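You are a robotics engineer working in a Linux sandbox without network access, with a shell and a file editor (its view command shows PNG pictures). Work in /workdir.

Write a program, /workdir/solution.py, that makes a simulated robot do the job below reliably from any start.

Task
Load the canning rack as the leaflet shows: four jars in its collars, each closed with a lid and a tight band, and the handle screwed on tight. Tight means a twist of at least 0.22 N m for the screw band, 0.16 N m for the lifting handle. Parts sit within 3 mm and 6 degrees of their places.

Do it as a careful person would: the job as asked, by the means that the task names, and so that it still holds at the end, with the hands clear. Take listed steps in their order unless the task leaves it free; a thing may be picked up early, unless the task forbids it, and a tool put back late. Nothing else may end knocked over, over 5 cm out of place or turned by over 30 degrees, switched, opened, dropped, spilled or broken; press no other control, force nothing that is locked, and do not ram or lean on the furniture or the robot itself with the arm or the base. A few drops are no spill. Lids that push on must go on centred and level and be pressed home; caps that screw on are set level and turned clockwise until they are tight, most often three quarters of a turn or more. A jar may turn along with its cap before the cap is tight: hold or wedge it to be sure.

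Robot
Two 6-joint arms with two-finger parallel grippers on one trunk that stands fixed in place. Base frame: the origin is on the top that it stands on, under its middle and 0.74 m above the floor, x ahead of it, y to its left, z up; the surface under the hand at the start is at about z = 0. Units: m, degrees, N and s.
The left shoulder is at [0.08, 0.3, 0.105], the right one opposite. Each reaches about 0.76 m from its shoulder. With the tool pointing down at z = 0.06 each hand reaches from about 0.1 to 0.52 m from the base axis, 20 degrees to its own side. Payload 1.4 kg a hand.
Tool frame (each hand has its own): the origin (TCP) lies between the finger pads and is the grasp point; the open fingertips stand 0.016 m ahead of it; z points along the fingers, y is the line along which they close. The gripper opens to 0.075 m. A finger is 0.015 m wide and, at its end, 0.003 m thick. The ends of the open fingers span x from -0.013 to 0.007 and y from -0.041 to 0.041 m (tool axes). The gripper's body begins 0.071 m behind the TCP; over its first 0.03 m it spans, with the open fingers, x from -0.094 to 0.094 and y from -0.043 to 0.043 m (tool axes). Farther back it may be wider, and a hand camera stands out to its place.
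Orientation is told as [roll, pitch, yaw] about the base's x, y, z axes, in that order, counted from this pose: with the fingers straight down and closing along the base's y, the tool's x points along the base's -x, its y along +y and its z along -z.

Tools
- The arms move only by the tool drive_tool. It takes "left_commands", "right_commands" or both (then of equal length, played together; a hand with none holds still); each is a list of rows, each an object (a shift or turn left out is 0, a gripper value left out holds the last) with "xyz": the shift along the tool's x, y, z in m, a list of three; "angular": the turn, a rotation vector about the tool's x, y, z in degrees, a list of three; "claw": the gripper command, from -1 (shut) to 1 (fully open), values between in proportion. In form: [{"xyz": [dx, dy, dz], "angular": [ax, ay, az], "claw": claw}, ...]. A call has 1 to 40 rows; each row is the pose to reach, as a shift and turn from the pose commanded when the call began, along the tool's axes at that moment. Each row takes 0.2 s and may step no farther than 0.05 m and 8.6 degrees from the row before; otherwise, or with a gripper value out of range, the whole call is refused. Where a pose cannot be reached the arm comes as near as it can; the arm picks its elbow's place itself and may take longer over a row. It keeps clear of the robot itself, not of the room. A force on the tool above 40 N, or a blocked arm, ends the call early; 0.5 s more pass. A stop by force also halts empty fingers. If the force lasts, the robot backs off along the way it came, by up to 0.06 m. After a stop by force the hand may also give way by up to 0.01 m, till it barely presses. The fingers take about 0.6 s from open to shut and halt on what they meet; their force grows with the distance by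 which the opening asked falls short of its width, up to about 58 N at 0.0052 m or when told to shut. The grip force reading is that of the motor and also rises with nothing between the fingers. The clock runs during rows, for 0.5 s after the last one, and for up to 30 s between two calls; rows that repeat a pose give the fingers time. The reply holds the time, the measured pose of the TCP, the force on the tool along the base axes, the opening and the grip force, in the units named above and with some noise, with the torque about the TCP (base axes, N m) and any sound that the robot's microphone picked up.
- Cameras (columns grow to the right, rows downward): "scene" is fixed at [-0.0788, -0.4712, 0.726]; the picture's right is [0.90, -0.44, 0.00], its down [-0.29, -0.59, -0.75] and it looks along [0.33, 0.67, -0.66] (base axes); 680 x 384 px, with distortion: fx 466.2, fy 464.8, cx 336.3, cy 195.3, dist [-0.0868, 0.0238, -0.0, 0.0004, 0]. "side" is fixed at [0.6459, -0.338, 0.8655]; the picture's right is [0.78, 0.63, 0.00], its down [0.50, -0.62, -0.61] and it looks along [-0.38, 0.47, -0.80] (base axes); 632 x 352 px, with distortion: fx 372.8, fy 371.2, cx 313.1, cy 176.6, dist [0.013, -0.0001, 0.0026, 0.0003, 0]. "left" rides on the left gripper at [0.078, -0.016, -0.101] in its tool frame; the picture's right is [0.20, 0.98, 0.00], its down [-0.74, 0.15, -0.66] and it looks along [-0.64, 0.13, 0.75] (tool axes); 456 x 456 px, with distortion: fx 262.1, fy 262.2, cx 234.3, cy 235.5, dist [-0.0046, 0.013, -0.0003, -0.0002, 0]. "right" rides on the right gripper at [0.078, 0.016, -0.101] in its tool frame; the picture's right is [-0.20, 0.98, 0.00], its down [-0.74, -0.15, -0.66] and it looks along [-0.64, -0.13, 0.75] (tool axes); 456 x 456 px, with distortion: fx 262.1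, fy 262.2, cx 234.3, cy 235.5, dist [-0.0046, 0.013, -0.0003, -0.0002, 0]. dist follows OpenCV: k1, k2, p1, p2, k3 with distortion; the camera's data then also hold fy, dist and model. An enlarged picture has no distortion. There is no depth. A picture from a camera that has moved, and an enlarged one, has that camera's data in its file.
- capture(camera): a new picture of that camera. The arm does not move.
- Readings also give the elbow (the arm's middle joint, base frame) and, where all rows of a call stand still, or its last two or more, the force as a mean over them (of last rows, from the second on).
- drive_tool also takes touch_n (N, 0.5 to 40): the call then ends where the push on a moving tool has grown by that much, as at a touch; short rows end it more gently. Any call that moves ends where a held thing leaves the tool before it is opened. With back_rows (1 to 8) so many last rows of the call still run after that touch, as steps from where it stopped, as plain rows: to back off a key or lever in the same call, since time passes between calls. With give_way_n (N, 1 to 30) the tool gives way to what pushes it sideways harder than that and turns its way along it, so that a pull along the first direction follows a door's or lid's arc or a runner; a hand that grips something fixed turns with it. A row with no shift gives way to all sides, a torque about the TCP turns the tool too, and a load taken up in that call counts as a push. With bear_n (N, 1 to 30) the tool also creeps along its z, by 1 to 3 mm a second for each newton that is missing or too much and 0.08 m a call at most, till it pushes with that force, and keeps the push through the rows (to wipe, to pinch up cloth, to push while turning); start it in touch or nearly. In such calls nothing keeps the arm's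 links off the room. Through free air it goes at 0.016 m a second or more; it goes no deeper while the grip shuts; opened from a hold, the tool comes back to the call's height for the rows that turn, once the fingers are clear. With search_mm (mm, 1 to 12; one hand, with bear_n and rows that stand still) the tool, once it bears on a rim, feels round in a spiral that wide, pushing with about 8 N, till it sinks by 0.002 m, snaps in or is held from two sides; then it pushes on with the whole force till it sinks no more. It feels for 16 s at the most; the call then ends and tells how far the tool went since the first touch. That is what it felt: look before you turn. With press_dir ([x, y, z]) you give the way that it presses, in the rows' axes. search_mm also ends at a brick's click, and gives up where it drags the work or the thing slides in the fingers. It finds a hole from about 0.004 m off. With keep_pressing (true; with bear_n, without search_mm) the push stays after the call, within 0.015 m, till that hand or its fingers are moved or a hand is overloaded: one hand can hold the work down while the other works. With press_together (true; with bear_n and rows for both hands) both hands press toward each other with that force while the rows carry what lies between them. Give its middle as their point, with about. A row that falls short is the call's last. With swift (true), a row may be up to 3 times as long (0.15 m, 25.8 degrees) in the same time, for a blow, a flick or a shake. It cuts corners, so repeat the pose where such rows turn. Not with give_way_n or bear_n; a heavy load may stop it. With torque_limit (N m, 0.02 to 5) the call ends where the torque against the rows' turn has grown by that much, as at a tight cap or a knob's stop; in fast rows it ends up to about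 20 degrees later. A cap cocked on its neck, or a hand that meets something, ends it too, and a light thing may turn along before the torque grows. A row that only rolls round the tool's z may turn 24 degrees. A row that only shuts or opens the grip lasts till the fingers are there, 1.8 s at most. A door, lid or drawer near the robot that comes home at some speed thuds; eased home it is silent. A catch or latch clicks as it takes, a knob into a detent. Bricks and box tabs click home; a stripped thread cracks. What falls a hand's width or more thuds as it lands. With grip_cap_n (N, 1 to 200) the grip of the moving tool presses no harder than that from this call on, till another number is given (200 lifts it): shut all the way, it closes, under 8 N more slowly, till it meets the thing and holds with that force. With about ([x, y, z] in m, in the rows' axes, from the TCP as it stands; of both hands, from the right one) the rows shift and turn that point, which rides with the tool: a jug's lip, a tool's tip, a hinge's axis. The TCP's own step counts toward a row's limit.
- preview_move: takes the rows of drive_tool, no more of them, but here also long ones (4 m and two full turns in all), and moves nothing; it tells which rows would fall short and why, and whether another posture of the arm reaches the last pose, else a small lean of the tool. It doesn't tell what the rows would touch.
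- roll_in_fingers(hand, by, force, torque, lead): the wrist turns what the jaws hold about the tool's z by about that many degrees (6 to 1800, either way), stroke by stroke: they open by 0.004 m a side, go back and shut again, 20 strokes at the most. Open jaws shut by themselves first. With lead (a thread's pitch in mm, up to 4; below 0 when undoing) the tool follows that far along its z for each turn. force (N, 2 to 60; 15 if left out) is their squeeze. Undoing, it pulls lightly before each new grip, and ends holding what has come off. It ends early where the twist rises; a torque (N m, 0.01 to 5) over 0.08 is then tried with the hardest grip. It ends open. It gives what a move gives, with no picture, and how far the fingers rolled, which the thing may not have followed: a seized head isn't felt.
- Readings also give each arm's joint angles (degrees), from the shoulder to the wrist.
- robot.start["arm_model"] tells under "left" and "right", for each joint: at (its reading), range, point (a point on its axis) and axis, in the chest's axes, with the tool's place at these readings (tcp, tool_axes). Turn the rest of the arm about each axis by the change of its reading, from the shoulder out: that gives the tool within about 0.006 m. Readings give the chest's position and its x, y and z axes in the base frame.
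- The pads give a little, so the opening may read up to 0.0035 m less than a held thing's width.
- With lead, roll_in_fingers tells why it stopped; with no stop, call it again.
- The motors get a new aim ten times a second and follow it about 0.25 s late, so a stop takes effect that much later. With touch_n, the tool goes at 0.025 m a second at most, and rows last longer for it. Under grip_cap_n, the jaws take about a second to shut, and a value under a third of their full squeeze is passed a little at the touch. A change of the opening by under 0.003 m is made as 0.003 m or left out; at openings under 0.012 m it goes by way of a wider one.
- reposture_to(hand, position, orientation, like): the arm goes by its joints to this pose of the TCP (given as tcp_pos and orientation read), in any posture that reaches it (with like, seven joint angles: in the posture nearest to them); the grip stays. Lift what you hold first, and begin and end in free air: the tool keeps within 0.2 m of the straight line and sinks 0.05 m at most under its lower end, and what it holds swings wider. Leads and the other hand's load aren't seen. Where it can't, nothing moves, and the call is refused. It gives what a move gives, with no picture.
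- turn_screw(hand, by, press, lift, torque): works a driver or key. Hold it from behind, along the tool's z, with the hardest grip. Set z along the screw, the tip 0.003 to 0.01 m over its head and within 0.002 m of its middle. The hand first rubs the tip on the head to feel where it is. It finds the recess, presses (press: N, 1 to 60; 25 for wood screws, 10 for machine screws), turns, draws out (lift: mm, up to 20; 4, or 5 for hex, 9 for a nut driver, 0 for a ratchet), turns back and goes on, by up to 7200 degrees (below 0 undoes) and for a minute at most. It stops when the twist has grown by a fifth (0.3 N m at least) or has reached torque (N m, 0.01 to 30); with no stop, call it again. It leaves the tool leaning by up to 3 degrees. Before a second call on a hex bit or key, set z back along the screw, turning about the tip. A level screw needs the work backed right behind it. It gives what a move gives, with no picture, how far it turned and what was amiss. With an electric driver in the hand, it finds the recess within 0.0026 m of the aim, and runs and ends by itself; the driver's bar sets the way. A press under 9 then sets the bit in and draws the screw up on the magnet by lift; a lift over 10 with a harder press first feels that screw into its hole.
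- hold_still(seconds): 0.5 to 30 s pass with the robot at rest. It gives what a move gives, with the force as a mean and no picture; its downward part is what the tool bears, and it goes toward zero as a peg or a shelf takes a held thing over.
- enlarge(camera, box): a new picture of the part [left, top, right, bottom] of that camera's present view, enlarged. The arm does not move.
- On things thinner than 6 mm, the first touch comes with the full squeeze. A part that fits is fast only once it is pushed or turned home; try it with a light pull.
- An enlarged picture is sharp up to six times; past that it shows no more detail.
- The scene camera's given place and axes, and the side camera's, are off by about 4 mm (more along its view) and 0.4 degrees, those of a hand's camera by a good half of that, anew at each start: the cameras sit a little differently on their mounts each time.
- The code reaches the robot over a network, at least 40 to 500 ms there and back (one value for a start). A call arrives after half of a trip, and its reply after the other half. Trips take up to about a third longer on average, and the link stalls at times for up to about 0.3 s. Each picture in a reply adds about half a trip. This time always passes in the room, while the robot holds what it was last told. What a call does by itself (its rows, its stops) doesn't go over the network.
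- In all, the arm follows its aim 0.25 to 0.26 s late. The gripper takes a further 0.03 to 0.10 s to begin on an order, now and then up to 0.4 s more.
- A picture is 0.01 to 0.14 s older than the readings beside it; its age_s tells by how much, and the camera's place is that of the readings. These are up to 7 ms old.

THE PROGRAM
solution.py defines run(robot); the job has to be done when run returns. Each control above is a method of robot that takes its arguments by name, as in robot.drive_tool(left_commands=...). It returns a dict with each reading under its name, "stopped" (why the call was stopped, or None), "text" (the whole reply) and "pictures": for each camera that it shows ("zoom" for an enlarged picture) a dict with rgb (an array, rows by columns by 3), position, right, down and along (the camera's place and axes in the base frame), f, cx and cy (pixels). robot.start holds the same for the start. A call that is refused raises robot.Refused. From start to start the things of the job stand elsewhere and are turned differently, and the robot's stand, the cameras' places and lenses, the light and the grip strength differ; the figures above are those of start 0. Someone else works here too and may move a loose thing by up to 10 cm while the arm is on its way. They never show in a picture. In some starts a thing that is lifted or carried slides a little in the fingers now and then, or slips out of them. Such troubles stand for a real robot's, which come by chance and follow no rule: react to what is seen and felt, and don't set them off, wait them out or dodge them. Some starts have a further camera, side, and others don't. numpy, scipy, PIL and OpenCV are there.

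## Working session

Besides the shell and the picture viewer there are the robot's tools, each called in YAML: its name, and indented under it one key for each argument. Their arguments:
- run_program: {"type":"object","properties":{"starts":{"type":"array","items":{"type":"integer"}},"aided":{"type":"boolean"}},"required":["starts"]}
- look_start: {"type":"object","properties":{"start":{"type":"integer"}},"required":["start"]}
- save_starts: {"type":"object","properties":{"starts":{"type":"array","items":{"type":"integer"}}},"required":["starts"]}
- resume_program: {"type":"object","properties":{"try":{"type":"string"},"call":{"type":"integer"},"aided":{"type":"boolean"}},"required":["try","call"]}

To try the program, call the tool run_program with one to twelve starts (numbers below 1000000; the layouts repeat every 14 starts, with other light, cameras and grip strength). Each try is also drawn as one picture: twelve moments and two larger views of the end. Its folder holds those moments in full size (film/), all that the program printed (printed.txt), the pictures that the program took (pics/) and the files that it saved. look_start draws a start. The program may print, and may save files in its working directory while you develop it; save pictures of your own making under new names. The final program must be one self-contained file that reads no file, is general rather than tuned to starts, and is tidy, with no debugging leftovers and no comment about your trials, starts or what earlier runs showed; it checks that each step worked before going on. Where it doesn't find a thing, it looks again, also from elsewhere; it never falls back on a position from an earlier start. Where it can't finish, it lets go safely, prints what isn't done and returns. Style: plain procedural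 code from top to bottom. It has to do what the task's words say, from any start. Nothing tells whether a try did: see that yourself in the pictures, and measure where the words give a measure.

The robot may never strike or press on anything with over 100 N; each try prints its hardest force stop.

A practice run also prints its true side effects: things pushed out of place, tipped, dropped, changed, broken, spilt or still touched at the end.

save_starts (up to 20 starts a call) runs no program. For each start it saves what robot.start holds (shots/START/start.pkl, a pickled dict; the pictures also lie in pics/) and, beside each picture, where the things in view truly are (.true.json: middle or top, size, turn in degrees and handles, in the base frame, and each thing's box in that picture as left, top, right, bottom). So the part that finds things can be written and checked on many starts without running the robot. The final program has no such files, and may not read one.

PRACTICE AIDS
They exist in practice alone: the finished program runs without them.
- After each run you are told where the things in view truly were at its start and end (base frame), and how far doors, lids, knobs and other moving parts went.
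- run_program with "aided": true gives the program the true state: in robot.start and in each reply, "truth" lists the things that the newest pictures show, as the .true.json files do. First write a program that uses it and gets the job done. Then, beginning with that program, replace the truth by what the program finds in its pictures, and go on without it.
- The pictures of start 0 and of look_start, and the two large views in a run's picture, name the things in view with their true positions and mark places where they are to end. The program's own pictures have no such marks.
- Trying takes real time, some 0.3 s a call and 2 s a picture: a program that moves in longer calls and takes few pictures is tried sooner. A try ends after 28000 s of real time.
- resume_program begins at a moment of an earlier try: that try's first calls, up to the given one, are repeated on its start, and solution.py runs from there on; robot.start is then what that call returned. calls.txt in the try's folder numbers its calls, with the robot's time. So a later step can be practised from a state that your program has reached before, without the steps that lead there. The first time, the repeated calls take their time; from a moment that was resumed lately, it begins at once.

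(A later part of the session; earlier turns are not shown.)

```bash
cd /workdir && cat src/p2_vision.py
```

```text
# ---------------------------------------------------------------- pictures

def make_view(picture, pose):
    """A picture together with its lens and the pose of its camera."""
    lens = np.array([[picture["f"], 0, picture["cx"]], [0, picture.get("fy", picture["f"]), picture["cy"]],
                     [0, 0, 1]], float)
    return {"rgb": np.asarray(picture["rgb"], np.float32), "lens": lens, "pose": pose,
            "dist": np.array(picture.get("dist", np.zeros(5)), float)}


def fixed_view(picture):
    axes = np.stack([picture["right"], picture["down"], picture["along"]], 1)
    return make_view(picture, (np.array(picture["position"], float), Rotation.from_matrix(axes).as_matrix()))


def project(view, points):
    """Pixel positions of points; those behind the camera or far to its side land outside the picture."""
    local = (np.asarray(points) - view["pose"][0]) @ view["pose"][1]
    depth = np.maximum(local[..., 2], 1e-6)
    x, y = np.clip(local[..., 0] / depth, -2, 2), np.clip(local[..., 1] / depth, -2, 2)
    k1, k2, p1, p2, k3 = view["dist"]
    r2 = x * x + y * y
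    gain = 1 + r2 * (k1 + r2 * (k2 + r2 * k3))
    u = x * gain + 2 * p1 * x * y + p2 * (r2 + 2 * x * x)
    v = y * gain + 2 * p2 * x * y + p1 * (r2 + 2 * y * y)
    lens = view["lens"]
    return np.stack([lens[0, 0] * u + lens[0, 2], lens[1, 1] * v + lens[1, 2]], -1)


def sight_lines(view, pixels):
    flat = cv2.undistortPoints(np.asarray(pixels, float).reshape(-1, 1, 2), view["lens"], view["dist"])
    return unit(np.c_[flat.reshape(-1, 2), np.ones(len(flat))]) @ view["pose"][1].T


def on_level(view, pixels, z):
    """Where the sight lines through pixels meet the level z."""
    lines = sight_lines(view, pixels)
    return view["pose"][0] + lines * ((z - view["pose"][0][2]) / lines[:, 2])[:, None]


def sample(image, pixels):
    """The picture's values at pixel positions given as a rows by columns by 2 array."""
    pixels = pixels.astype(np.float32)
    return cv2.remap(image, pixels[..., 0], pixels[..., 1], cv2.INTER_CUBIC, borderMode=cv2.BORDER_REPLICATE)


def in_picture(view, pixels, border=1):
    rows, columns = view["rgb"].shape[:2]
    return np.all((pixels >= border) & (pixels <= np.array([columns, rows]) - 1 - border), -1)


def level_grid(centre, half, step):
    """Points of a level square about centre: rows run along x and columns along y."""
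    ticks = np.arange(-round(half / step), round(half / step) + 1) * step
    return np.asarray(centre) + np.stack(np.broadcast_arrays(ticks[:, None], ticks[None, :], 0.0), -1)


def circle(radius, count):
    angles = np.arange(count) * 2 * np.pi / count
    return radius * np.stack([np.cos(angles), np.sin(angles), 0 * angles], 1)


# ---------------------------------------------------------------- the rack's holes

def find_holes(view, centre, half):
    """Pixel positions of dark dots of the holes' size on the level of the rack's plate."""
    step = 0.0005
    grid = level_grid(at_height(centre, PLATE_TOP), half, step)
    pixels = project(view, grid)
    grey = np.maximum(sample(view["rgb"], pixels).mean(2), 0) + 8
    shade = np.log(grey)
    smooth = cv2.GaussianBlur(shade, (0, 0), 2.2)
    blob = cv2.GaussianBlur(shade, (0, 0), 5.8) - cv2.GaussianBlur(shade, (0, 0), 2.9)
    inside = ndimage.minimum_filter(in_picture(view, pixels), 17, mode="constant")
    inside[:10], inside[-10:], inside[:, :10], inside[:, -10:] = False, False, False, False
    ring = np.round(circle(8.5, 12)).astype(int)
    down, across = np.mgrid[-7:8, -7:8]
    dots = []
    for row, column in zip(*np.nonzero((blob == ndimage.maximum_filter(blob, 9)) & (blob > 0.05) & inside)):
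        around = np.sort(smooth[row + ring[:, 0], column + ring[:, 1]])
        if around[0] - smooth[row, column] < 0.3:
            continue
        light, dark = np.exp(around[3]), np.exp(smooth[row, column])
        patch = grey[row - 7:row + 8, column - 7:column + 8]
        weight = np.clip(0.75 - (patch - dark) / (light - dark), 0, 0.5) * (np.hypot(down, across) < 7.2)
        shift = np.array([(weight * down).sum(), (weight * across).sum(), 0]) / weight.sum()
        dots.append(grid[row, column] + shift * step)
    return project(view, np.array(dots).reshape(-1, 3))


def grow_lattice(points, seed, side):
    """Number the points that lie on the square lattice through seed with this side, growing outward."""
    mapping = np.array([[side[0], -side[1], seed[0]], [side[1], side[0], seed[1]], [0, 0, 1]])
    for reach, slack in ((1.5, 0.2), (2.5, 0.2), (4, 0.2), (6, 0.2), (9, 0.17), (16, 0.14), (16, 0.1)):
        exact = cv2.perspectiveTransform(points[None], np.linalg.inv(mapping))[0]
        index = np.round(exact)
        good = (np.hypot(*(exact - index).T) < slack) & (np.hypot(*index.T) < reach)
        design = np.c_[index[good], np.ones(good.sum())]
        if good.sum() < 3 or np.linalg.matrix_rank(design) < 3:
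            return np.zeros(len(points), bool), index
        mapping = np.vstack([np.linalg.lstsq(design, points[good], rcond=None)[0].T, [0, 0, 1]])
        if good.sum() >= 14 and np.linalg.svd(index[good] - index[good].mean(0))[1][1] > 4:
            mapping = cv2.findHomography(index[good], points[good])[0]
        if mapping is None or abs(np.linalg.det(mapping)) < 1e-9:
            return np.zeros(len(points), bool), index
    return good, index


def hole_is_hidden(places, eye):
    """Whether holes (in the rack's frame) are missing or hidden from the eye by the boss or a collar."""
    hidden = (np.abs(places[:, :2]).max(1) > HOLE_PITCH * HOLE_ROWS / 2) | (np.hypot(*places[:, :2].T) < BOSS_RADIUS)
    at_rim = places + (eye - places) * (COLLAR_TOP - PLATE_TOP) / (eye[2] - PLATE_TOP)
    for collar in collar_places((np.zeros(3), np.eye(3))):
        foot, rim = np.hypot(*(places - collar)[:, :2].T), np.hypot(*(at_rim - collar)[:, :2].T)
        hidden |= (np.minimum(foot, rim) < COLLAR_OUTER) & (np.maximum(foot, rim) > COLLAR_INNER)
    return hidden


def collar_places(rack):
    corners = np.array([[1, 1, 0], [-1, 1, 0], [-1, -1, 0], [1, -1, 0]]) * COLLAR_OFFSET
    return rack[0] + corners @ rack[1].T


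def solve_camera(view, points, pixels, guess):
    """The camera pose that sees points at pixels, and the median error in pixels."""
    shift, axes = invert(guess)
    spin, shift = cv2.Rodrigues(axes)[0], shift.reshape(3, 1).copy()
    keep = np.ones(len(points), bool)
    for _ in range(3):
        _, spin, shift = cv2.solvePnP(points[keep], pixels[keep], view["lens"], view["dist"], spin, shift, True)
        pose = invert((shift.ravel(), turn(spin.ravel())))
        error = np.hypot(*(project({**view, "pose": pose}, points) - pixels).T)
        keep = error < max(3 * np.median(error), 0.15)
    return pose, np.median(error)


def sight_rack(view, centre, half, known=None, trusted=True):
    """The rack's pose as this view has it, from the holes near centre; None if they do not tell.

    The pose has all six freedoms, so that it shows the error of the camera's pose as well. An earlier
    pose settles which of the four like sides is which and, if trusted, a count of the rows left in doubt.
    """
    pixels = find_holes(view, centre, half)
    if len(pixels) < 10:
        return None
    points = on_level(view, pixels, PLATE_TOP)[:, :2]
    gaps, near = cKDTree(points).query(points, 4)
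    misfit = np.abs(gaps[:, 1:3] / HOLE_PITCH - 1).max(1)
    seeds = np.argsort(misfit + 0.1 * np.abs(gaps[:, 3] / HOLE_PITCH - 1))[:12]
    good, index = max((grow_lattice(points, points[k], points[near[k, 1]] - points[k]) for k in seeds),
                      key=lambda fit: fit[0].sum())
    if good.sum() < 10:
        return None
    points, pixels = points[good], pixels[good]
    lattice = np.c_[index[good] * HOLE_PITCH, np.full(len(points), PLATE_TOP)]
    affine = np.linalg.lstsq(np.c_[lattice[:, :2], np.ones(len(points))], points, rcond=None)[0]
    rough = at_height(affine[2], 0), turn(UP * np.arctan2(affine[0, 1], affine[0, 0]))
    eye, error = solve_camera(view, lattice, pixels, compose(invert(rough), view["pose"]))
    found = compose(view["pose"], invert(eye))
    if error > 0.6 or found[1][2, 2] < np.cos(np.radians(12)) or abs(found[0][2]) > 0.04:
        return None
    choices = []
    for i in np.arange(-HOLE_ROWS, HOLE_ROWS) + 0.5:
        for j in np.arange(-HOLE_ROWS, HOLE_ROWS) + 0.5:
            middle = np.array([i, j, 0]) * HOLE_PITCH
            if (np.abs(lattice - middle).max(1) > HOLE_PITCH * HOLE_ROWS / 2).sum() > 3:
                continue
            place = found[0] + found[1] @ middle
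            misses = hole_is_hidden(lattice - middle, eye[0] - middle).sum()
            moved = known is None or not trusted or np.hypot(*(place - known[0])[:2]) > HOLE_PITCH / 2
            choices.append((misses + 3.5 * moved, misses, place))
    choices.sort(key=lambda choice: choice[0])
    if not choices or choices[0][1] > 0.15 * len(lattice) or (choices[1:] and choices[1][0] - choices[0][0] < 3):
        return None
    quarters = [found[1] @ turn(UP * k * np.pi / 2) for k in range(4)]
    axes = max(quarters, key=lambda m: m[:, 0] @ (np.eye(3) if known is None else known[1])[:, 0])
    return choices[0][2], axes


def levelled(pose):
    return at_height(pose[0], 0), turn(UP * np.arctan2(pose[1][1, 0] - pose[1][0, 1], pose[1][0, 0] + pose[1][1, 1]))



# ---------------------------------------------------------------- outlines

def edges_of(view):
    """The picture's thin edges, as unit vectors at twice the angle of their normals; faint ones shorter."""
    if "edges" not in view:
        blur = np.clip(view["lens"][0, 0] / 350, 1.0, 2.2)
        shade = cv2.GaussianBlur(np.log(view["rgb"] + 20), (0, 0), blur)
        slope = cv2.Sobel(shade, -1, 1, 0, scale=blur / 8) + 1j * cv2.Sobel(shade, -1, 0, 1, scale=blur / 8)
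        doubled = (slope ** 2).sum(2)
        size, normal = np.sqrt(np.abs(doubled)), np.exp(0.5j * np.angle(doubled))
        pixels = np.dstack(np.meshgrid(np.arange(size.shape[1]), np.arange(size.shape[0])))
        across = np.dstack([normal.real, normal.imag])
        ridge = (size >= sample(size, pixels + across)) & (size > sample(size, pixels - across))
        edges = normal ** 2 * ridge * np.clip(size / 0.06, 0, 1) * np.abs(across).max(2) ** -1
        view["edges"] = np.dstack([edges.real, edges.imag]).astype(np.float32)
    return view["edges"]


def edge_support(view, points, tangents, slack):
    """For each point of an outline: about 1 if an edge runs along it within slack pixels, else about 0."""
    field = cv2.GaussianBlur(edges_of(view), (0, 0), slack) * np.float32(np.sqrt(2 * np.pi) * slack)
    pixels = project(view, points)
    way = project(view, points + 1e-4 * tangents) - pixels
    doubled = np.exp(2j * np.arctan2(way[..., 0], -way[..., 1]))
    found = np.stack([ndimage.map_coordinates(field[..., k], [pixels[..., 1], pixels[..., 0]], order=1) for k in (0, 1)])
    return np.clip(found[0] * doubled.real + found[1] * doubled.imag, -1, 1)


def outline(kind, places, axes, eye):
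    """Points and tangents of the outline that a part shows the eye, for arrays of its place and axis."""
    angles = (np.arange(32) + 0.5) * np.pi / 16
    marks = [(height, radius, np.cos(angle), np.sin(angle), 0, 0) for height, radius, low, high in RIMS[kind]
             for angle in angles[::1 if radius > 0.012 else 2] if low <= np.cos(angle) <= high]
    for low, first, high, last in FLANKS.get(kind, []):
        marks += [(low + part * (high - low), first + part * (last - first), 0, side, 1, (last - first) / (high - low))
                  for part in np.linspace(0, 1, int((high - low) / 0.006) + 3) for side in (-1, 1)]
    height, radius, cosine, sine, flank, slope = np.array(marks).T[..., None]
    axes = np.asarray(axes)[..., None, :]
    middles = np.asarray(places)[..., None, :] + height * axes
    along = ((middles - eye) * axes).sum(-1, keepdims=True)
    off = middles - eye - along * axes
    grazing = np.clip((slope * along - radius) / np.linalg.norm(off, axis=-1, keepdims=True), -1, 1)
    cosine, sine = np.where(flank, grazing, cosine), np.where(flank, sine * np.sqrt(1 - grazing ** 2), sine)
    outward = cosine * unit(off) + sine * np.cross(axes, unit(off))
    return middles + radius * outward, np.where(flank, axes + slope * outward, np.cross(axes, outward))


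def hand_mask(view):
    """Which pixels of a hand camera's picture show the hand itself or what it holds."""
    if "mask" not in view:
        mask = np.zeros(view["rgb"].shape[:2], np.uint8)
        own = {**view, "pose": camera_mount(view["hand"], np.zeros(17))}
        half = view["opening"] / 2
        corners = [(FINGER_CORNERS + [0, half, 0]) * [1, side, 1] for side in (-1, 1)]
        corners.append(np.array([[x, y, -0.058] for x in (0.007, -0.5) for y in (-0.1, 0.1)] + [[0.007, 0, -0.09]]))
        if view["held"]:
            corners.append(outline(view["held"]["kind"], view["held"]["place"], view["held"]["axis"], own["pose"][0])[0])
        for each in corners:
            cv2.fillConvexPoly(mask, cv2.convexHull(project(own, each).astype(np.int32)), 1)
        view["mask"] = ndimage.distance_transform_edt(mask == 0) < 0.04 * view["lens"][0, 0]
    return view["mask"]


def lookup(view, image, points):
    """An image's values at the pixels where the view has these points; zero outside the picture."""
    pixels = project(view, points)
    return ndimage.map_coordinates(image, [pixels[..., 1] + 0.5, pixels[..., 0] + 0.5], order=0, prefilter=False)


def outline_score(view, kind, places, axes, slack):
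    """The mean support of a part's outline; what the view cannot see of it counts for nothing."""
    points, tangents = outline(kind, places, axes, view["pose"][0])
    return (edge_support(view, points, tangents, slack) * lookup(view, ~hand_mask(view), points)).mean(-1)


def climb(score, count, pixels, least_slack=1.0):
    """The values, count of them, at which score(values, slack) is highest, and that score.

    The search goes from coarse to fine; a value of one stands for a move of about that many pixels.
    """
    ticks = np.stack(np.meshgrid(*[np.arange(-2, 3)] * count), -1).reshape(-1, count)
    values, scale = np.zeros(count), 1.0
    while scale * pixels > 0.15 * least_slack:
        scores = score(values + scale * ticks, max(least_slack, 1.2 * scale * pixels))
        values = values + scale * ticks[scores.argmax()]
        scale /= 2
    return values, scores.max()


def fit_part(view, part, shifts=np.eye(3)[:2], depth=False, swings=(), pivot=0.0, doubt=0.004):
    """The part fitted to the view from a guess that is off by doubt at most, with its score.

    It may move along shifts, with depth also toward the camera, and swing about the point pivot up its axis.
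    """
    kind, axis = part["kind"], part["axis"]
    sight = part["place"] + axis * RIMS[kind][0][0] - view["pose"][0]
    pixel = np.linalg.norm(sight) / view["lens"][0, 0]
    step = max(1.5 * pixel, doubt / 4)
    shifts = np.array([step * shift for shift in shifts] + [0.012 * sight] * depth).reshape(-1, 3)
    swings = np.reshape(swings, (-1, 3)) * step / 0.05

    def placed(values):
        turned = unit(axis + values[..., len(shifts):] @ swings)
        return part["place"] + values[..., :len(shifts)] @ shifts + (axis - turned) * pivot, turned

    values, score = climb(lambda values, slack: outline_score(view, kind, *placed(values), slack),
                          len(shifts) + len(swings), step / pixel, max(1.0, 0.0003 / pixel))
    return {**part, **dict(zip(("place", "axis"), placed(values))), "score": score}


def fit_resting(view, part, depth=False):
    """fit_part for a part that stands or lies on something level."""
    if part["axis"][2] > 0.5:
        return fit_part(view, part, depth=depth)
    return fit_part(view, part, swings=np.cross(UP, part["axis"]), pivot=HANDLE_LENGTH / 2)


def upright(kind, place):
    return {"kind": kind, "place": np.asarray(place, float), "axis": UP}


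# ---------------------------------------------------------------- colours and finding parts

def chroma_of(view):
    """Log ratios of red to green and of green to blue."""
    shade = np.log(cv2.GaussianBlur(view["rgb"], (0, 0), 1.2) + 8)
    return shade[..., :2] - shade[..., 1:]


def bench_chroma(views):
    """The commonest warm chroma in these views, which is the bench's."""
    chroma = np.concatenate([chroma_of(view)[~hand_mask(view)][::7] for view in views])
    counts, first, second = np.histogram2d(*chroma.T, [np.arange(0, 0.6, 0.01), np.arange(0.18, 1, 0.01)])
    row, column = np.unravel_index(ndimage.gaussian_filter(counts, 3).argmax(), counts.shape)
    return np.array([first[row], second[column]]) + 0.005


def colours_of(view, bench):
    """Masks of the colours that tell the parts apart, judged against the bench's chroma."""
    red, yellow = np.moveaxis(chroma_of(view) - bench, 2, 0)
    hue = red - 0.35 * yellow
    grey = cv2.GaussianBlur(view["rgb"].mean(2), (0, 0), 1.2)
    free = ~hand_mask(view)
    glare = view["rgb"][..., 0] > 238
    wood = free & (hue < 0.08) & (hue > -0.07 - 0.07 * glare) & (yellow > -0.1) & (yellow < 0.45)
    light = np.median(grey[wood]) if wood.any() else 128
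    return {"wood": wood & (grey > 0.25 * light), "red": free & (hue > 0.25),
            "gold": free & (hue < -0.065) & (yellow > -0.2), "dark": free & (grey < 0.5 * light) & (yellow < 0.05),
            "grey": free & (yellow < -0.12) & (hue < 0.1)}


def share(view, mask, places, offsets):
    """For each place, the share of the points at these offsets from it that have the mask's colour."""
    return lookup(view, mask, np.asarray(places)[..., None, :] + offsets).mean(-1)


def has_colour(view, colours, kind, places):
    """Whether an upright part standing at each of these places fits the colours that the view has there."""
    if kind == "jar":
        return share(view, colours["red"], places, np.r_[circle(0.014, 8) + UP * 0.055, circle(0.014, 8) + UP * 0.03]) > 0.4
    if kind == "lid":
        return share(view, colours["gold"], places, np.r_[circle(0.017, 10), circle(0.005, 6)] + UP * 0.004) > 0.6
    return share(view, colours["gold"], places, circle(0.0225, 16) + UP * 0.014) > 0.45


def level_places(view, z, stride):
    """Points of the level z behind every stride-th pixel, up to 65 degrees off the vertical."""
    rows, columns = np.nonzero(~hand_mask(view)[::stride, ::stride])
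    lines = sight_lines(view, stride * np.c_[columns, rows])
    lines = lines[lines[:, 2] < -np.cos(np.radians(65))]
    return view["pose"][0] + lines * ((z - view["pose"][0][2]) / lines[:, 2:])


def best_fits(view, kind, places, axes):
    """Fits from the best of these guesses that lie apart from each other."""
    found = []
    scores = outline_score(view, kind, places, axes, 1.6) if len(places) else np.zeros(0)
    while len(scores) and scores.max() > 0.225 and len(found) < 8:
        best = scores.argmax()
        found.append(fit_resting(view, {"kind": kind, "place": places[best], "axis": axes[best]}))
        scores[np.linalg.norm(places - places[best], axis=1) < (0.13 if kind == "handle" else 0.035)] = 0
    return [part for part in found if part["score"] > LEAST_SCORE[kind]]


def find_round_parts(view, colours):
    found = []
    for kind, z in (("jar", 0), ("lid", PEDESTAL_TOP), ("lid", 0), ("band", 0)):
        top = UP * RIMS[kind][0][0]
        places = level_places(view, z + top[2], 2) - top
        places = places[has_colour(view, colours, kind, places)]
        found += best_fits(view, kind, places, np.tile(UP, (len(places), 1)))
    return found


def find_handle(view, colours):
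    """The handle lies on its black knob and its socket; its axis runs from the socket to the knob."""
    knobs = level_places(view, KNOB_RADIUS, 3)
    knobs = knobs[(share(view, colours["dark"], knobs, circle(0.007, 8)) > 0.7)
                  & (share(view, colours["dark"], knobs, circle(0.026, 12)) < 0.55)]
    axes = unit(circle(1, 120) + UP * 0.06)
    sockets = knobs[:, None] - axes * (HANDLE_LENGTH - KNOB_MIDDLE)
    shaft = np.linspace(0.005, 0.075, 8)[:, None] * axes[:, None]
    beside = np.concatenate([shaft + side * np.cross(UP, axes)[:, None] for side in (-0.016, 0.016)], 1)
    fitting = (share(view, colours["grey"], sockets, shaft) > 0.6) & (share(view, colours["wood"], sockets, beside) > 0.3)
    return best_fits(view, "handle", sockets[fitting], np.broadcast_to(axes, sockets.shape)[fitting])
```

View /workdir/runs/031_start2/film.png

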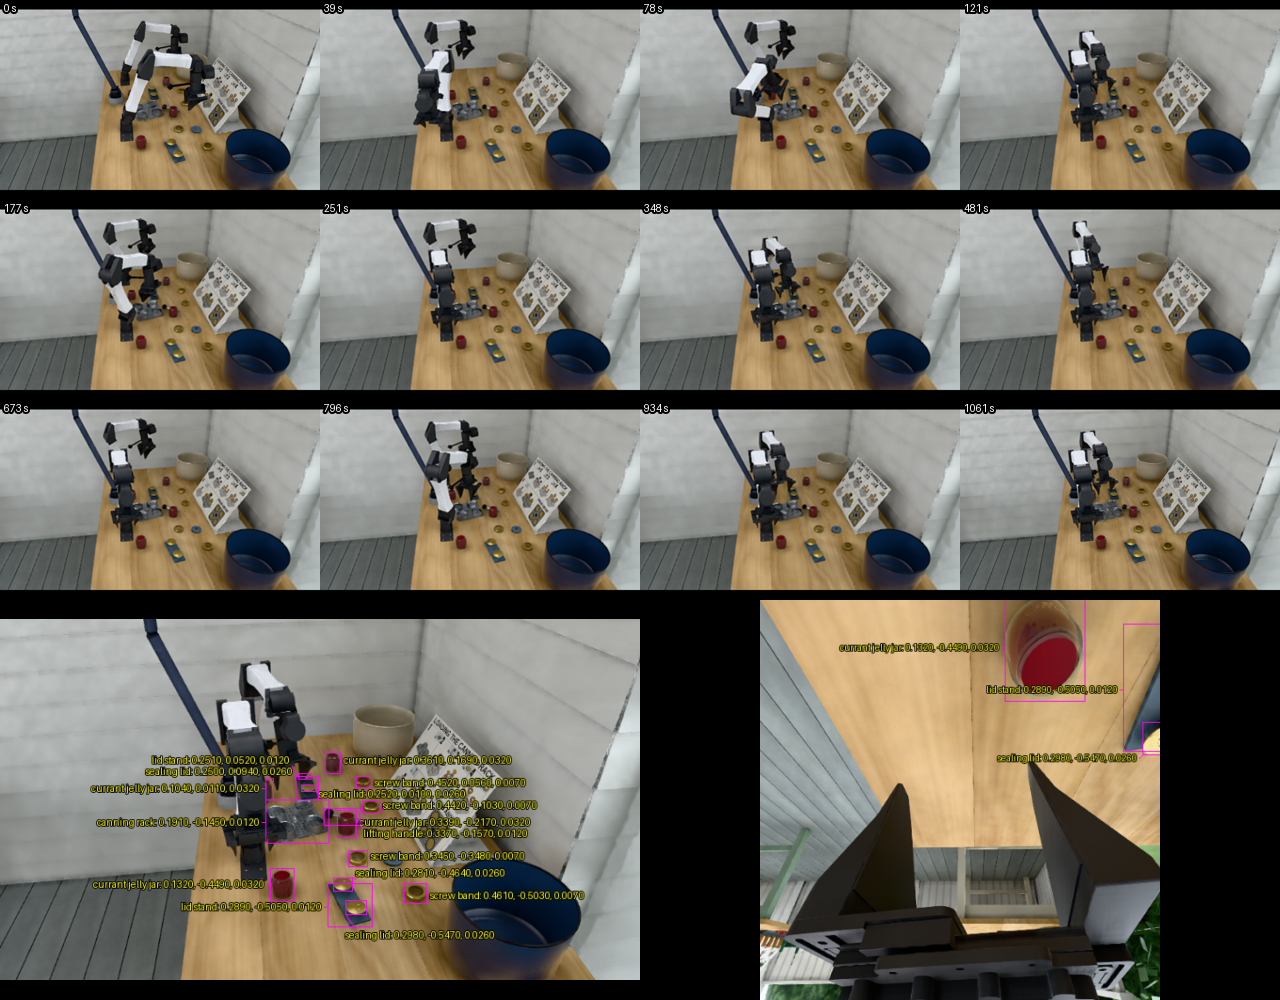

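```bash
cd /workdir && cut -c1-200 runs/031_start2/log.txt | head -70; for k in 8 1 10; do echo == $k; grep -v '  part ' runs/031_start$k/log.txt | cut -c1-230 | head -60; done
```

```text
[  50   66.0]     fit ['right'] [ 206.  -150.6    0. ] 1.91
[  53   68.8]     fit ['right'] [ 206.4 -150.6    0. ] 1.89
[  56   73.4]     fit ['right'] [ 206.4 -150.5    0. ] 1.89
[  59   78.4]     fit ['right'] [ 206.5 -150.3    0. ] 1.88
[  62   83.2]     fit ['right'] [ 205.8 -150.5    0. ] 1.95
[  65   88.0]     fit ['right'] [ 205.9 -150.4    0. ] 1.96
[  68   91.0]     fit ['right'] [ 206.  -150.6    0. ] 1.91
[  71   95.9]     fit ['right'] [ 206.  -150.6    0. ] 1.9
[  74  100.8]     fit ['right'] [ 205.9 -150.5    0. ] 2.03
[  77  105.7]     fit ['right'] [ 206.2 -150.4    0. ] 2.01
[  80  110.5]     fit ['right'] [ 206.1 -150.4    0. ] 1.99
[  99  142.2]     fit ['left'] [ 188.1 -143.7    0. ] 0.69
[ 115  170.7]     fit ['right'] [ 206.1 -150.5    0. ] 2.0
[ 118  173.6]     fit ['right'] [ 206.  -150.5    0. ] 2.02
[ 121  178.3]     fit ['right'] [ 205.9 -150.3    0. ] 1.98
[ 124  183.1]     fit ['right'] [ 206.1 -150.1    0. ] 2.16
[ 127  187.9]     fit ['right'] [ 206.2 -150.1    0. ] 2.16
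[ 130  192.6]     fit ['right'] [ 206.4 -149.6    0. ] 2.18
[ 133  195.6]     fit ['right'] [ 206.3 -149.7    0. ] 2.16
[ 136  200.0]     fit ['right'] [ 206.5 -149.8    0. ] 2.17
[ 139  205.0]     fit ['right'] [ 206.4 -150.4    0. ] 1.86
[ 142  209.8]     fit ['right'] [ 206.2 -150.4    0. ] 1.87
[ 145  214.4]     fit ['right'] [ 206.1 -150.7    0. ] 1.84
[ 164  246.0]     fit ['left'] [ 188.5 -144.2    0. ] 0.64
[ 180  274.4]     fit ['right'] [ 206.  -150.7    0. ] 1.93
[ 183  277.8]     fit ['right'] [ 206.  -150.6    0. ] 1.94
[ 186  282.7]     fit ['right'] [ 206.  -150.3    0. ] 1.94
[ 189  287.7]     fit ['right'] [ 206.  -150.3    0. ] 1.99
[ 192  292.5]     fit ['right'] [ 206.1 -150.4    0. ] 1.98
[ 195  297.2]     fit ['right'] [ 206.3 -150.4    0. ] 1.97
[ 198  300.2]     fit ['right'] [ 206.3 -150.4    0. ] 1.95
[ 201  304.9]     fit ['right'] [ 206.3 -150.5    0. ] 1.95
[ 204  309.8]     fit ['right'] [ 206.2 -150.     0. ] 2.0
[ 207  314.4]     fit ['right'] [ 206.1 -150.     0. ] 2.0
[ 210  319.0]     fit ['right'] [ 205.9 -150.2    0. ] 2.0
[ 229  350.9]     fit ['left'] [ 188.2 -144.5    0. ] 0.58
[ 229  350.9]   calibrated False [ 188.2 -147.7    0. ] 12.813803460916763
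[ 274  418.0]     fit ['right'] [ 206.4 -150.6    0. ] 1.93
[ 277  420.9]     fit ['right'] [ 206.4 -150.8    0. ] 1.92
[ 280  425.5]     fit ['right'] [ 206.1 -150.8    0. ] 1.94
[ 283  430.1]     fit ['right'] [ 206.1 -150.5    0. ] 1.94
[ 286  434.9]     fit ['right'] [ 206.3 -150.3    0. ] 1.9
[ 289  439.6]     fit ['right'] [ 206.2 -150.6    0. ] 1.87
[ 292  442.5]     fit ['right'] [ 206.1 -150.5    0. ] 1.88
[ 295  447.0]     fit ['right'] [ 206.3 -150.5    0. ] 1.87
[ 298  452.0]     fit ['right'] [ 206.2 -150.2    0. ] 1.98
[ 301  456.7]     fit ['right'] [ 206.1 -150.3    0. ] 2.01
[ 304  461.3]     fit ['right'] [ 206.1 -150.3    0. ] 2.03
[ 323  491.9]     fit ['left'] [ 188.  -144.3    0. ] 0.72
[ 339  519.8]     fit ['right'] [ 205.9 -150.3    0. ] 1.99
[ 342  522.7]     fit ['right'] [ 205.8 -150.3    0. ] 1.97
[ 345  527.2]     fit ['right'] [ 205.8 -150.4    0. ] 1.94
[ 348  532.4]     fit ['right'] [ 205.8 -150.     0. ] 2.15
[ 351  537.1]     fit ['right'] [ 205.9 -149.9    0. ] 2.13
[ 354  541.9]     fit ['right'] [ 206.  -149.8    0. ] 2.13
[ 357  544.8]     fit ['right'] [ 205.9 -149.7    0. ] 2.15
[ 360  549.4]     fit ['right'] [ 206.  -149.7    0. ] 2.15
[ 363  554.2]     fit ['right'] [ 206.1 -150.2    0. ] 1.98
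[ 366  559.1]     fit ['right'] [ 205.9 -150.1    0. ] 1.99
[ 369  563.6]     fit ['right'] [ 206.1 -150.1    0. ] 2.02
[ 388  594.9]     fit ['left'] [ 187.8 -144.1    0. ] 0.69
[ 404  623.0]     fit ['right'] [ 206.2 -150.3    0. ] 1.98
[ 407  626.0]     fit ['right'] [ 206.2 -150.3    0. ] 1.99
[ 410  630.7]     fit ['right'] [ 206.2 -150.2    0. ] 1.97
[ 413  635.6]     fit ['right'] [ 206.2 -149.6    0. ] 2.1
[ 416  640.3]     fit ['right'] [ 206.3 -149.7    0. ] 2.1
[ 419  645.0]     fit ['right'] [ 206.4 -149.8    0. ] 2.1
[ 422  648.2]     fit ['right'] [ 206.4 -149.8    0. ] 2.12
[ 425  652.9]     fit ['right'] [ 206.3 -149.7    0. ] 2.11
[ 428  657.7]     fit ['right'] [ 206.4 -150.3    0. ] 1.88
== 8
[  58   81.5]     fit ['left'] [248.5  77.8   0. ] 0.78
[  74  113.0]     fit ['right'] [233.9  81.4   0. ] 0.66
[  74  113.0]     fit ['left', 'right'] [242.1  79.5   0. ] 0.73
[  74  113.0]   calibrated True [242.1  79.5   0. ] -20.93241431712254
[  74  113.0]   frame [8.1 1.5 0. ] 0.0
[  84  150.1] CKPT 84 ['collar', 'collar', 'collar', 'collar']
[  84  150.1]   shaft_grip 1.09 l [ 355.  -150.4   17.5] q [-57.  54.  49.  56.  -7. -16.] lean 24
[  84  150.1]   shaft_grip 0.1 r [ 357.3 -152.3   16.9] q [ 20.  21. 104.  56.  -0.  55.] lean 0
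[  89  159.1]     fit handle@[ 335.  -131.2    9.2] sc 0.36 ax [0.765, -0.641, 0.06] err [-1.   2.1  0.5] tilt 86 yaw 60.0 moved [0.3 1.6 0. ]
[  93  166.7]   pick_up True r [ 357.6 -149.   115.4] q [21. 17. 86. 77. -0. 55.] lean 0 F [-0.4, -0.4, -1.9] M [0.03, 0.01, -0.01] w 0.009 g 32.0
[  93  166.7]     meeting ('r [307.5  12.5 161.3] q [ 70.  -5. 123.   8.  39. -34.] lean 64', 'l [300.  70. 200.] q [-16.  -9. 119.  41.  47. -72.] lean 55') cpu 1.2
[  94  172.9]     held [27.9 -0.   7.7]
[  95  172.9]       fit handle@[323.6  -1.5 139.1] sc 0.10 ax [-0.257, 0.754, 0.605] err [ 5.4  3.5 -3.6] tilt 55 yaw -165.0 moved [ 9.8  6.7 -3.2]
[  95  172.9]     held [27.9 -0.   7.7]
[  98  178.3]     fit handle@[316.2  -8.9 143.8] sc 0.18 ax [-0.14, 0.81, 0.569] err [ 4.5 -0.8 -0.9] tilt 55 yaw -165.0 moved [ 2.4 -0.6  1.5]
[ 107  191.3]   hand_over True l [298.   69.7 198.6] q [-17.  -9. 119.  41.  47. -72.] lean 55 F [-0.5, 0.1, -1.1] M [-0.03, -0.03, -0.02] w 0.029 g 29.4
[ 107  191.3]   CKPT 107 ['collar', 'collar', 'collar', 'collar']
[ 109  199.3]     held [-3.  0. 98.]
[ 110  199.3]       fit handle@[242.9  78.   83.1] sc 0.22 ax [-0.083, 0.137, 0.987] err [ 1.3  4.  -6.6] tilt 8 yaw -133.0 moved [ 0.1 -2.2 -4.8]
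[ 110  199.3]     held [-3.  0. 98.]
[ 111  199.3]     track_rack [241.5  78.9   0. ] [-0.6 -0.6]
[ 112  201.8]     held [-3.  0. 98.]
[ 113  201.8]       fit handle@[239.1  65.7  54.3] sc 0.25 ax [-0.017, 0.131, 0.991] err [-0.9 -3.6 -8.2] tilt 3 yaw -133.0 moved [ -1.9 -13.7  -6. ]
[ 113  201.8]     held [ 10.4  -2.8 104.4]
[ 114  201.8] Traceback (most recent call last):
  File "solution.py", line 2017, in run
    try: main(Spy(robot))
         ~~~~^^^^^^^^^^^^
  File "solution.py", line 2026, in main
    try: mount_handle(world)
         ~~~~~~~~~~~~^^^^^^^
  File "solution.py", line 1966, in g
    try: r=f(*a,**k)
           ~^^^^^^^^
  File "solution.py", line 1822, in mount_handle
    elif hand_over(world, arm, taker) and put_on_stud(world, taker, first, last):
                                          ~~~~~~~~~~~^^^^^^^^^^^^^^^^^^^^^^^^^^^
  File "solution.py", line 1966, in g
    try: r=f(*a,**k)
           ~^^^^^^^^
  File "solution.py", line 1781, in put_on_stud
    stud = fit_resting(look_at(arm, at_height(world["rack"][0], BOSS_TOP), 0.035), upright("stud", world["rack"][0]))
  File "solution.py", line 475, in fit_resting
    return fit_part(view, part, depth=depth)
  File "solution.py", line 1969, in g
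    if after: after(r,*a,**k)
              ~~~~~^^^^^^^^^^
  File "solution.py", line 2012, in after_fit
    if view['lens'][0,0]>290: log('fit',desc(r),'moved',mm(r['place']-part['place'])); keep('fit',view,guess=part,part=r)
                                        ~~~~^^^
  File "solution.py", line 1936, in desc
    c=centre_of(part); t=tnear(part['kind'],c) if part['kind'] in NAMES else None
  File "solution.py", line 1933, in centre_of
    k=part['kind']; return part['place']+part['axis']*(HANDLE_LENGTH/2 if k=='handle' else HEIGHT[k]/2)
                                                                                           ~~~~~~^^^
KeyError: 'stud'

[ 114  201.8] END
== 1
[  51   62.2]     fit ['left'] [290.5 211.5   0. ] 0.67
[  67   88.9]     fit ['right'] [298.8 201.6   0. ] 0.8
[  67   88.9]     fit ['left', 'right'] [291.5 206.8   0. ] 0.78
[  67   88.9]   calibrated True [291.5 206.8   0. ] -0.3363990915952258
[  67   88.9]   frame [-5.5  2.8  0. ] 0.0
[  74  120.6] CKPT 74 ['collar', 'collar', 'collar', 'collar']
[  74  120.6]   shaft_grip inf None
[  74  120.6]   shaft_grip 2.87 r [ 390.6 -277.8   17.5] q [  0.   8. 121.  30. -13. -29.] lean 24
[  80  129.7]     fit handle@[ 364.8 -290.1    9.2] sc 0.18 ax [0.859, 0.508, 0.06] err [-2.5  0.1  0.5] tilt 86 yaw -64.0 moved [-4.2 -1.   0. ]
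[  82  131.6]   pick_up False r [ 380.6 -284.3  114. ] q [ -1.   1. 107.  52. -13. -31.] lean 24 F [3.0, 0.0, 0.7] M [0.01, -0.01, -0.02] w 0.0296 g 0.1
[  82  131.6] CKPT 82 ['collar', 'collar', 'collar', 'collar']
[  82  131.6]   SEARCH handle
[ 120  187.0]   shaft_grip inf None
[ 120  187.0]   shaft_grip 4.24 r [ 390.8 -278.    17.5] q [  0.   9. 121.  30. -13. -30.] lean 24
[ 125  194.6]     fit handle@[ 368.9 -288.8    9.2] sc 0.51 ax [0.851, 0.522, 0.06] err [1.2 2.1 0.5] tilt 86 yaw -64.0 moved [-0.1  0.2  0. ]
[ 133  205.8]   pick_up True r [ 372.2 -287.5  116.5] q [ -1.  -1. 107.  53. -13. -32.] lean 24 F [2.7, 0.0, 1.1] M [-0.01, 0.06, -0.04] w 0.0089 g 30.3
[ 133  205.8]     meeting ('r [253.6  18.7 221.1] q [ 44. -15. 114.  28. -43. -56.] lean 62', 'l [217.8  70.6 257.4] q [-38. -38. 120.  43.  17. -70.] lean 55') cpu 1.8
[ 134  211.1]     held [26.2 -0.  -2.6]
[ 135  211.1]       fit handle@[265.4   0.5 202. ] sc 0.11 ax [-0.443, 0.759, 0.477] err [ 2.5  2.5 -4.8] tilt 58 yaw -51.0 moved [ 0.4 -2.9  0.6]
[ 135  211.1]     held [26.2 -0.  -2.6]
[ 138  216.3]     fit handle@[269.4   7.3 200.5] sc 0.17 ax [-0.467, 0.675, 0.571] err [ 5.1  4.7 -1.1] tilt 58 yaw -51.0 moved [ 4.4  3.8 -0.9]
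[ 142  220.3]     settle left 1.3
[ 145  224.1]     settle left 1.3
[ 148  228.8]   hand_over True l [217.   68.5 256.7] q [-38. -38. 121.  42.  17. -70.] lean 55 F [0.8, -0.9, 1.9] M [0.05, -0.02, -0.03] w 0.0289 g 28.8
[ 148  228.8]   CKPT 148 ['collar', 'collar', 'collar', 'collar']
[ 150  236.8]     held [-3.  0. 98.]
[ 151  236.8]       fit handle@[297.2 206.9  82.2] sc 0.38 ax [-0.131, 0.006, 0.991] err [ 1.4 -0.5 -6.3] tilt 9 yaw 20.0 moved [ 3.4  2.8 -7.5]
[ 151  236.8]     held [ -5.7  -3.  105.7]
[ 152  236.8]     track_rack [291.9 205.6   0. ] [ 0.4 -1.1]
[ 153  239.0]     held [ -5.7  -3.  105.7]
[ 154  239.0]       fit handle@[292.7 207.   55.5] sc 0.35 ax [-0.03, 0.014, 0.999] err [  0.5  -0.  -10.6] tilt 4 yaw 21.0 moved [-0.4  0.7 -4.4]
[ 154  239.0]     held [ -6.7  -2.7 110.1]
[ 155  239.0] Traceback (most recent call last):
  File "solution.py", line 2017, in run
    try: main(Spy(robot))
         ~~~~^^^^^^^^^^^^
  File "solution.py", line 2026, in main
    try: mount_handle(world)
         ~~~~~~~~~~~~^^^^^^^
  File "solution.py", line 1966, in g
    try: r=f(*a,**k)
           ~^^^^^^^^
  File "solution.py", line 1822, in mount_handle
    elif hand_over(world, arm, taker) and put_on_stud(world, taker, first, last):
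                                          ~~~~~~~~~~~^^^^^^^^^^^^^^^^^^^^^^^^^^^
  File "solution.py", line 1966, in g
    try: r=f(*a,**k)
           ~^^^^^^^^
  File "solution.py", line 1781, in put_on_stud
    stud = fit_resting(look_at(arm, at_height(world["rack"][0], BOSS_TOP), 0.035), upright("stud", world["rack"][0]))
  File "solution.py", line 475, in fit_resting
    return fit_part(view, part, depth=depth)
  File "solution.py", line 1969, in g
    if after: after(r,*a,**k)
              ~~~~~^^^^^^^^^^
  File "solution.py", line 2012, in after_fit
    if view['lens'][0,0]>290: log('fit',desc(r),'moved',mm(r['place']-part['place'])); keep('fit',view,guess=part,part=r)
                                        ~~~~^^^
  File "solution.py", line 1936, in desc
    c=centre_of(part); t=tnear(part['kind'],c) if part['kind'] in NAMES else None
== 10
[  48   64.6]     fit ['right'] [ 258.8 -205.4    0. ] 0.79
[  67   95.4]     fit ['left'] [ 241.4 -210.2    0. ] 0.53
[  67   95.4]     fit ['right', 'left'] [ 252.3 -207.5    0. ] 0.7
[  67   95.4]   calibrated True [ 252.3 -207.5    0. ] 25.09546551994956
[  67   95.4]   frame [9.6 6.4 0. ] -0.9044969072598179
[  74  123.6] CKPT 74 ['collar', 'collar', 'collar', 'collar']
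[  74  123.6]   shaft_grip inf None
[  74  123.6]   shaft_grip 1.44 r [ 264.2 -745.4   18.9] q [-58.  56.  46.  74.  10. -43.] lean 10
[  79  132.5]     fit handle@[ 236.  -739.2    9.2] sc 0.34 ax [0.962, -0.267, 0.06] err [8.2 0.1 0.5] tilt 86 yaw -111.0 moved [ 0.3 -0.6  0. ]
[  84  138.5]   pick_up False r [ 247.1 -698.6  117.1] q [-57.  42.  49.  85.  10. -41.] lean 10 F [2.6, -4.3, 1.5] M [-0.02, -0.05, -0.02] w 0.0304 g 0.1
[  84  138.5] CKPT 84 ['collar', 'collar', 'collar', 'collar']
[  84  138.5]   shaft_grip inf None
[  84  138.5]   shaft_grip 3.41 r [ 265.  -744.9   18.9] q [-58.  57.  45.  74.  10. -42.] lean 10
[  89  146.2]     fit handle@[ 236.  -739.2    9.2] sc 0.37 ax [0.963, -0.262, 0.06] err [8.3 0.4 0.5] tilt 86 yaw -111.0 moved [-0.9  0.1  0. ]
[  96  153.7]   pick_up False r [ 244.  -694.5  117.2] q [-57.  41.  52.  84.  10. -41.] lean 10 F [3.9, -5.5, 1.9] M [0.02, -0.05, -0.02] w 0.0304 g 0.2
[  96  153.7] CKPT 96 ['collar', 'collar', 'collar', 'collar']
[  96  153.7]   SEARCH handle
[ 170  272.4]   shaft_grip inf None
[ 170  272.4]   shaft_grip 4.84 r [ 263.5 -744.2   18.9] q [-58.  56.  47.  74.  10. -43.] lean 10
[ 172  277.1]   pick_up False r [ 246.4 -693.7  118.3] q [-57.  41.  51.  85.  10. -41.] lean 10 F [-1.6, 3.5, -1.0] M [-0.03, -0.03, -0.02] w 0.0299 g 0.1
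[ 172  277.1] CKPT 172 ['collar', 'collar', 'collar', 'collar']
[ 172  277.1]   shaft_grip inf None
[ 172  277.1]   shaft_grip inf None
[ 172  277.1] Traceback (most recent call last):
  File "solution.py", line 2026, in main
    try: mount_handle(world)
         ~~~~~~~~~~~~^^^^^^^
  File "solution.py", line 1966, in g
    try: r=f(*a,**k)
           ~^^^^^^^^
  File "solution.py", line 1817, in mount_handle
    raise RuntimeError("the handle or the stud is out of reach")
RuntimeError: the handle or the stud is out of reach

[ 173  281.3] END
```

```bash
cd /workdir && cat fits.py && sed -n 74,97p runs/031_start10/calls.txt | cut -c1-330 && ls runs/031_start10 runs/031_start2 runs/031_start2/pics | head -40
```

```text
# usage: fits.py out.png kind run_dir... [--calls a,b]
import sys; from lib import *
out,kind=sys.argv[1:3]; ims=[]
for d in sys.argv[3:]:
    d,_,cs=d.partition(':'); cs=[int(c) for c in cs.split(',') if c]
    for f in sorted(glob.glob(f'runs/{d}/views/*_fit.pkl')):
        n=int(f.split('/')[-1][:4])
        if cs and n not in cs: continue
        v=pickle.load(open(f,'rb')); p=v['part']
        if kind!='any' and p['kind']!=kind: continue
        im=bgr(v); s=420/im.shape[0]; im=cv2.resize(im,None,fx=s,fy=s,interpolation=cv2.INTER_CUBIC)
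        pts,_=outline(p['kind'],p['place'],p['axis'],v['pose'][0])
        for u in (project(v,pts)+0.5)*s-0.5: cv2.circle(im,tuple(int(x*16) for x in u),20,(0,255,0),-1,cv2.LINE_AA,4)
        ims.append(label(im,f"{n} {p['kind']} {p['score']:.2f}"))
cv2.imwrite(out,tile(ims,min(3,len(ims))))
74 123.8 s capture
75 128.0 s drive_tool
76 128.2 s capture
77 131.2 s drive_tool
78 132.5 s drive_tool
79 132.6 s enlarge
80 133.8 s drive_tool
81 134.9 s drive_tool
82 136.4 s drive_tool
83 138.5 s drive_tool
84 138.6 s capture
85 141.7 s drive_tool
86 141.9 s capture
87 145.0 s drive_tool
88 146.2 s drive_tool
89 146.3 s enlarge
90 147.6 s drive_tool
91 148.7 s drive_tool
92 149.7 s drive_tool
93 150.8 s drive_tool
94 151.9 s drive_tool
95 153.7 s drive_tool
96 153.9 s capture
97 158.0 s drive_tool
runs/031_start10:
calls.txt
ckpt
film
film.png
log.txt
pics
printed.txt
solution.py
views

runs/031_start2:
calls.txt
film
film.png
log.txt
pics
printed.txt
solution.py

runs/031_start2/pics:
000_left.json
000_left.png
000_right.json
000_right.png
000_scene.json
000_scene.png
000_side.json
000_side.png
003_left.json
003_left.png
006_left.json
006_left.png
008_left.json
008_left.png
010_left.json
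010_left.png
013_left.json
013_left.png
015_left.json
```

```bash
cd /workdir && python3 fits.py /tmp/a.png handle runs/031_start8:89,95,98,110,113 runs/031_start1:80,125,135,138,151,154 runs/031_start10:79 2>&1 | tail -3
```

```text
  File "/workdir/lib.py", line 11, in tile
    h=max(i.shape[0] for i in ims); w=max(i.shape[1] for i in ims); rows=(len(ims)+cols-1)//cols
ValueError: max() iterable argument is empty
```

```bash
cd /workdir && cat lib.py && python3 fits.py /tmp/a.png handle 031_start8:89,95,98,110,113 031_start1:80,125,135,138,151,154 031_start10:79 2>&1 | tail -3; ls runs/031_start2/pics | tail -20; cat runs/031_start2/pics/050_right.json
```

```text
import glob,pickle,json,sys
for f in sorted(glob.glob('/workdir/src/p*.py')): exec(open(f).read())
np.set_printoptions(suppress=True,linewidth=200,precision=3)
def bgr(v,s=1):
    im=np.ascontiguousarray(np.clip(v['rgb'],0,255).astype(np.uint8)[...,::-1])
    return cv2.resize(im,None,fx=s,fy=s,interpolation=cv2.INTER_CUBIC) if s!=1 else im
def draw(im,v,pts,col=(0,255,0),s=1,closed=False,t=1):
    u=(project(v,np.asarray(pts,float))+0.5)*s-0.5
    cv2.polylines(im,[np.round(u*16).astype(np.int32)],closed,col,t,cv2.LINE_AA,4)
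def tile(ims,cols):
    h=max(i.shape[0] for i in ims); w=max(i.shape[1] for i in ims); rows=(len(ims)+cols-1)//cols
    out=np.zeros((rows*h,cols*w,3),np.uint8)
    for k,i in enumerate(ims): out[k//cols*h:k//cols*h+i.shape[0],k%cols*w:k%cols*w+i.shape[1]]=i
    return out
def label(im,s,p=(3,14),col=(0,255,255)): cv2.putText(im,s,p,0,0.45,col,1,cv2.LINE_AA); return im
def load(f):
    """survey data with calibrated poses and truth mapped into the calibrated frame"""
    D=pickle.load(open(f,'rb')); C=pickle.load(open('/workdir/tmp/cal.pkl','rb'))
    if f in C: D.update(C[f])
    else:
        t=D['rack_truth']; r=D['rack']; R=turn(UP*wrap(4*(np.arctan2(r[1][1,0],r[1][0,0])-np.radians(t['yaw'])))/4); D['T']=(r[0]-R@at_height(t['centre'],0),R)
    R=D['T'][1]
    for v in D['views']+D['close']:
        h=v['hand']; e=D['errors'][h]; v['rgb']=v['rgb'].astype(np.float32); v['raw']=v['pose']; v.setdefault('held',None); v.setdefault('opening',0.075)
        v['pose']=compose(true_pose(h,e,v['read']),camera_mount(h,e))
        for x in v['truth']: x['c']=D['T'][0]+R@np.array(x['centre'])
        if 'aim' in v:
            c=[x for x in v['truth'] if x['name']==v['tag']]
            v['it']=min(c,key=lambda x:np.linalg.norm(np.array(x['centre'])-v['aim'])) if c else None
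    return D
FILES=list(pickle.load(open('/workdir/tmp/cal.pkl','rb')))
708_right.json
708_right.png
711_right.json
711_right.png
714_right.json
714_right.png
717_right.json
717_right.png
722_left.json
722_left.png
725_left.json
725_left.png
728_left.json
728_left.png
731_left.json
731_left.png
734_left.json
734_left.png
737_left.json
737_left.pngcat: runs/031_start2/pics/050_right.json: No such file or directory
```

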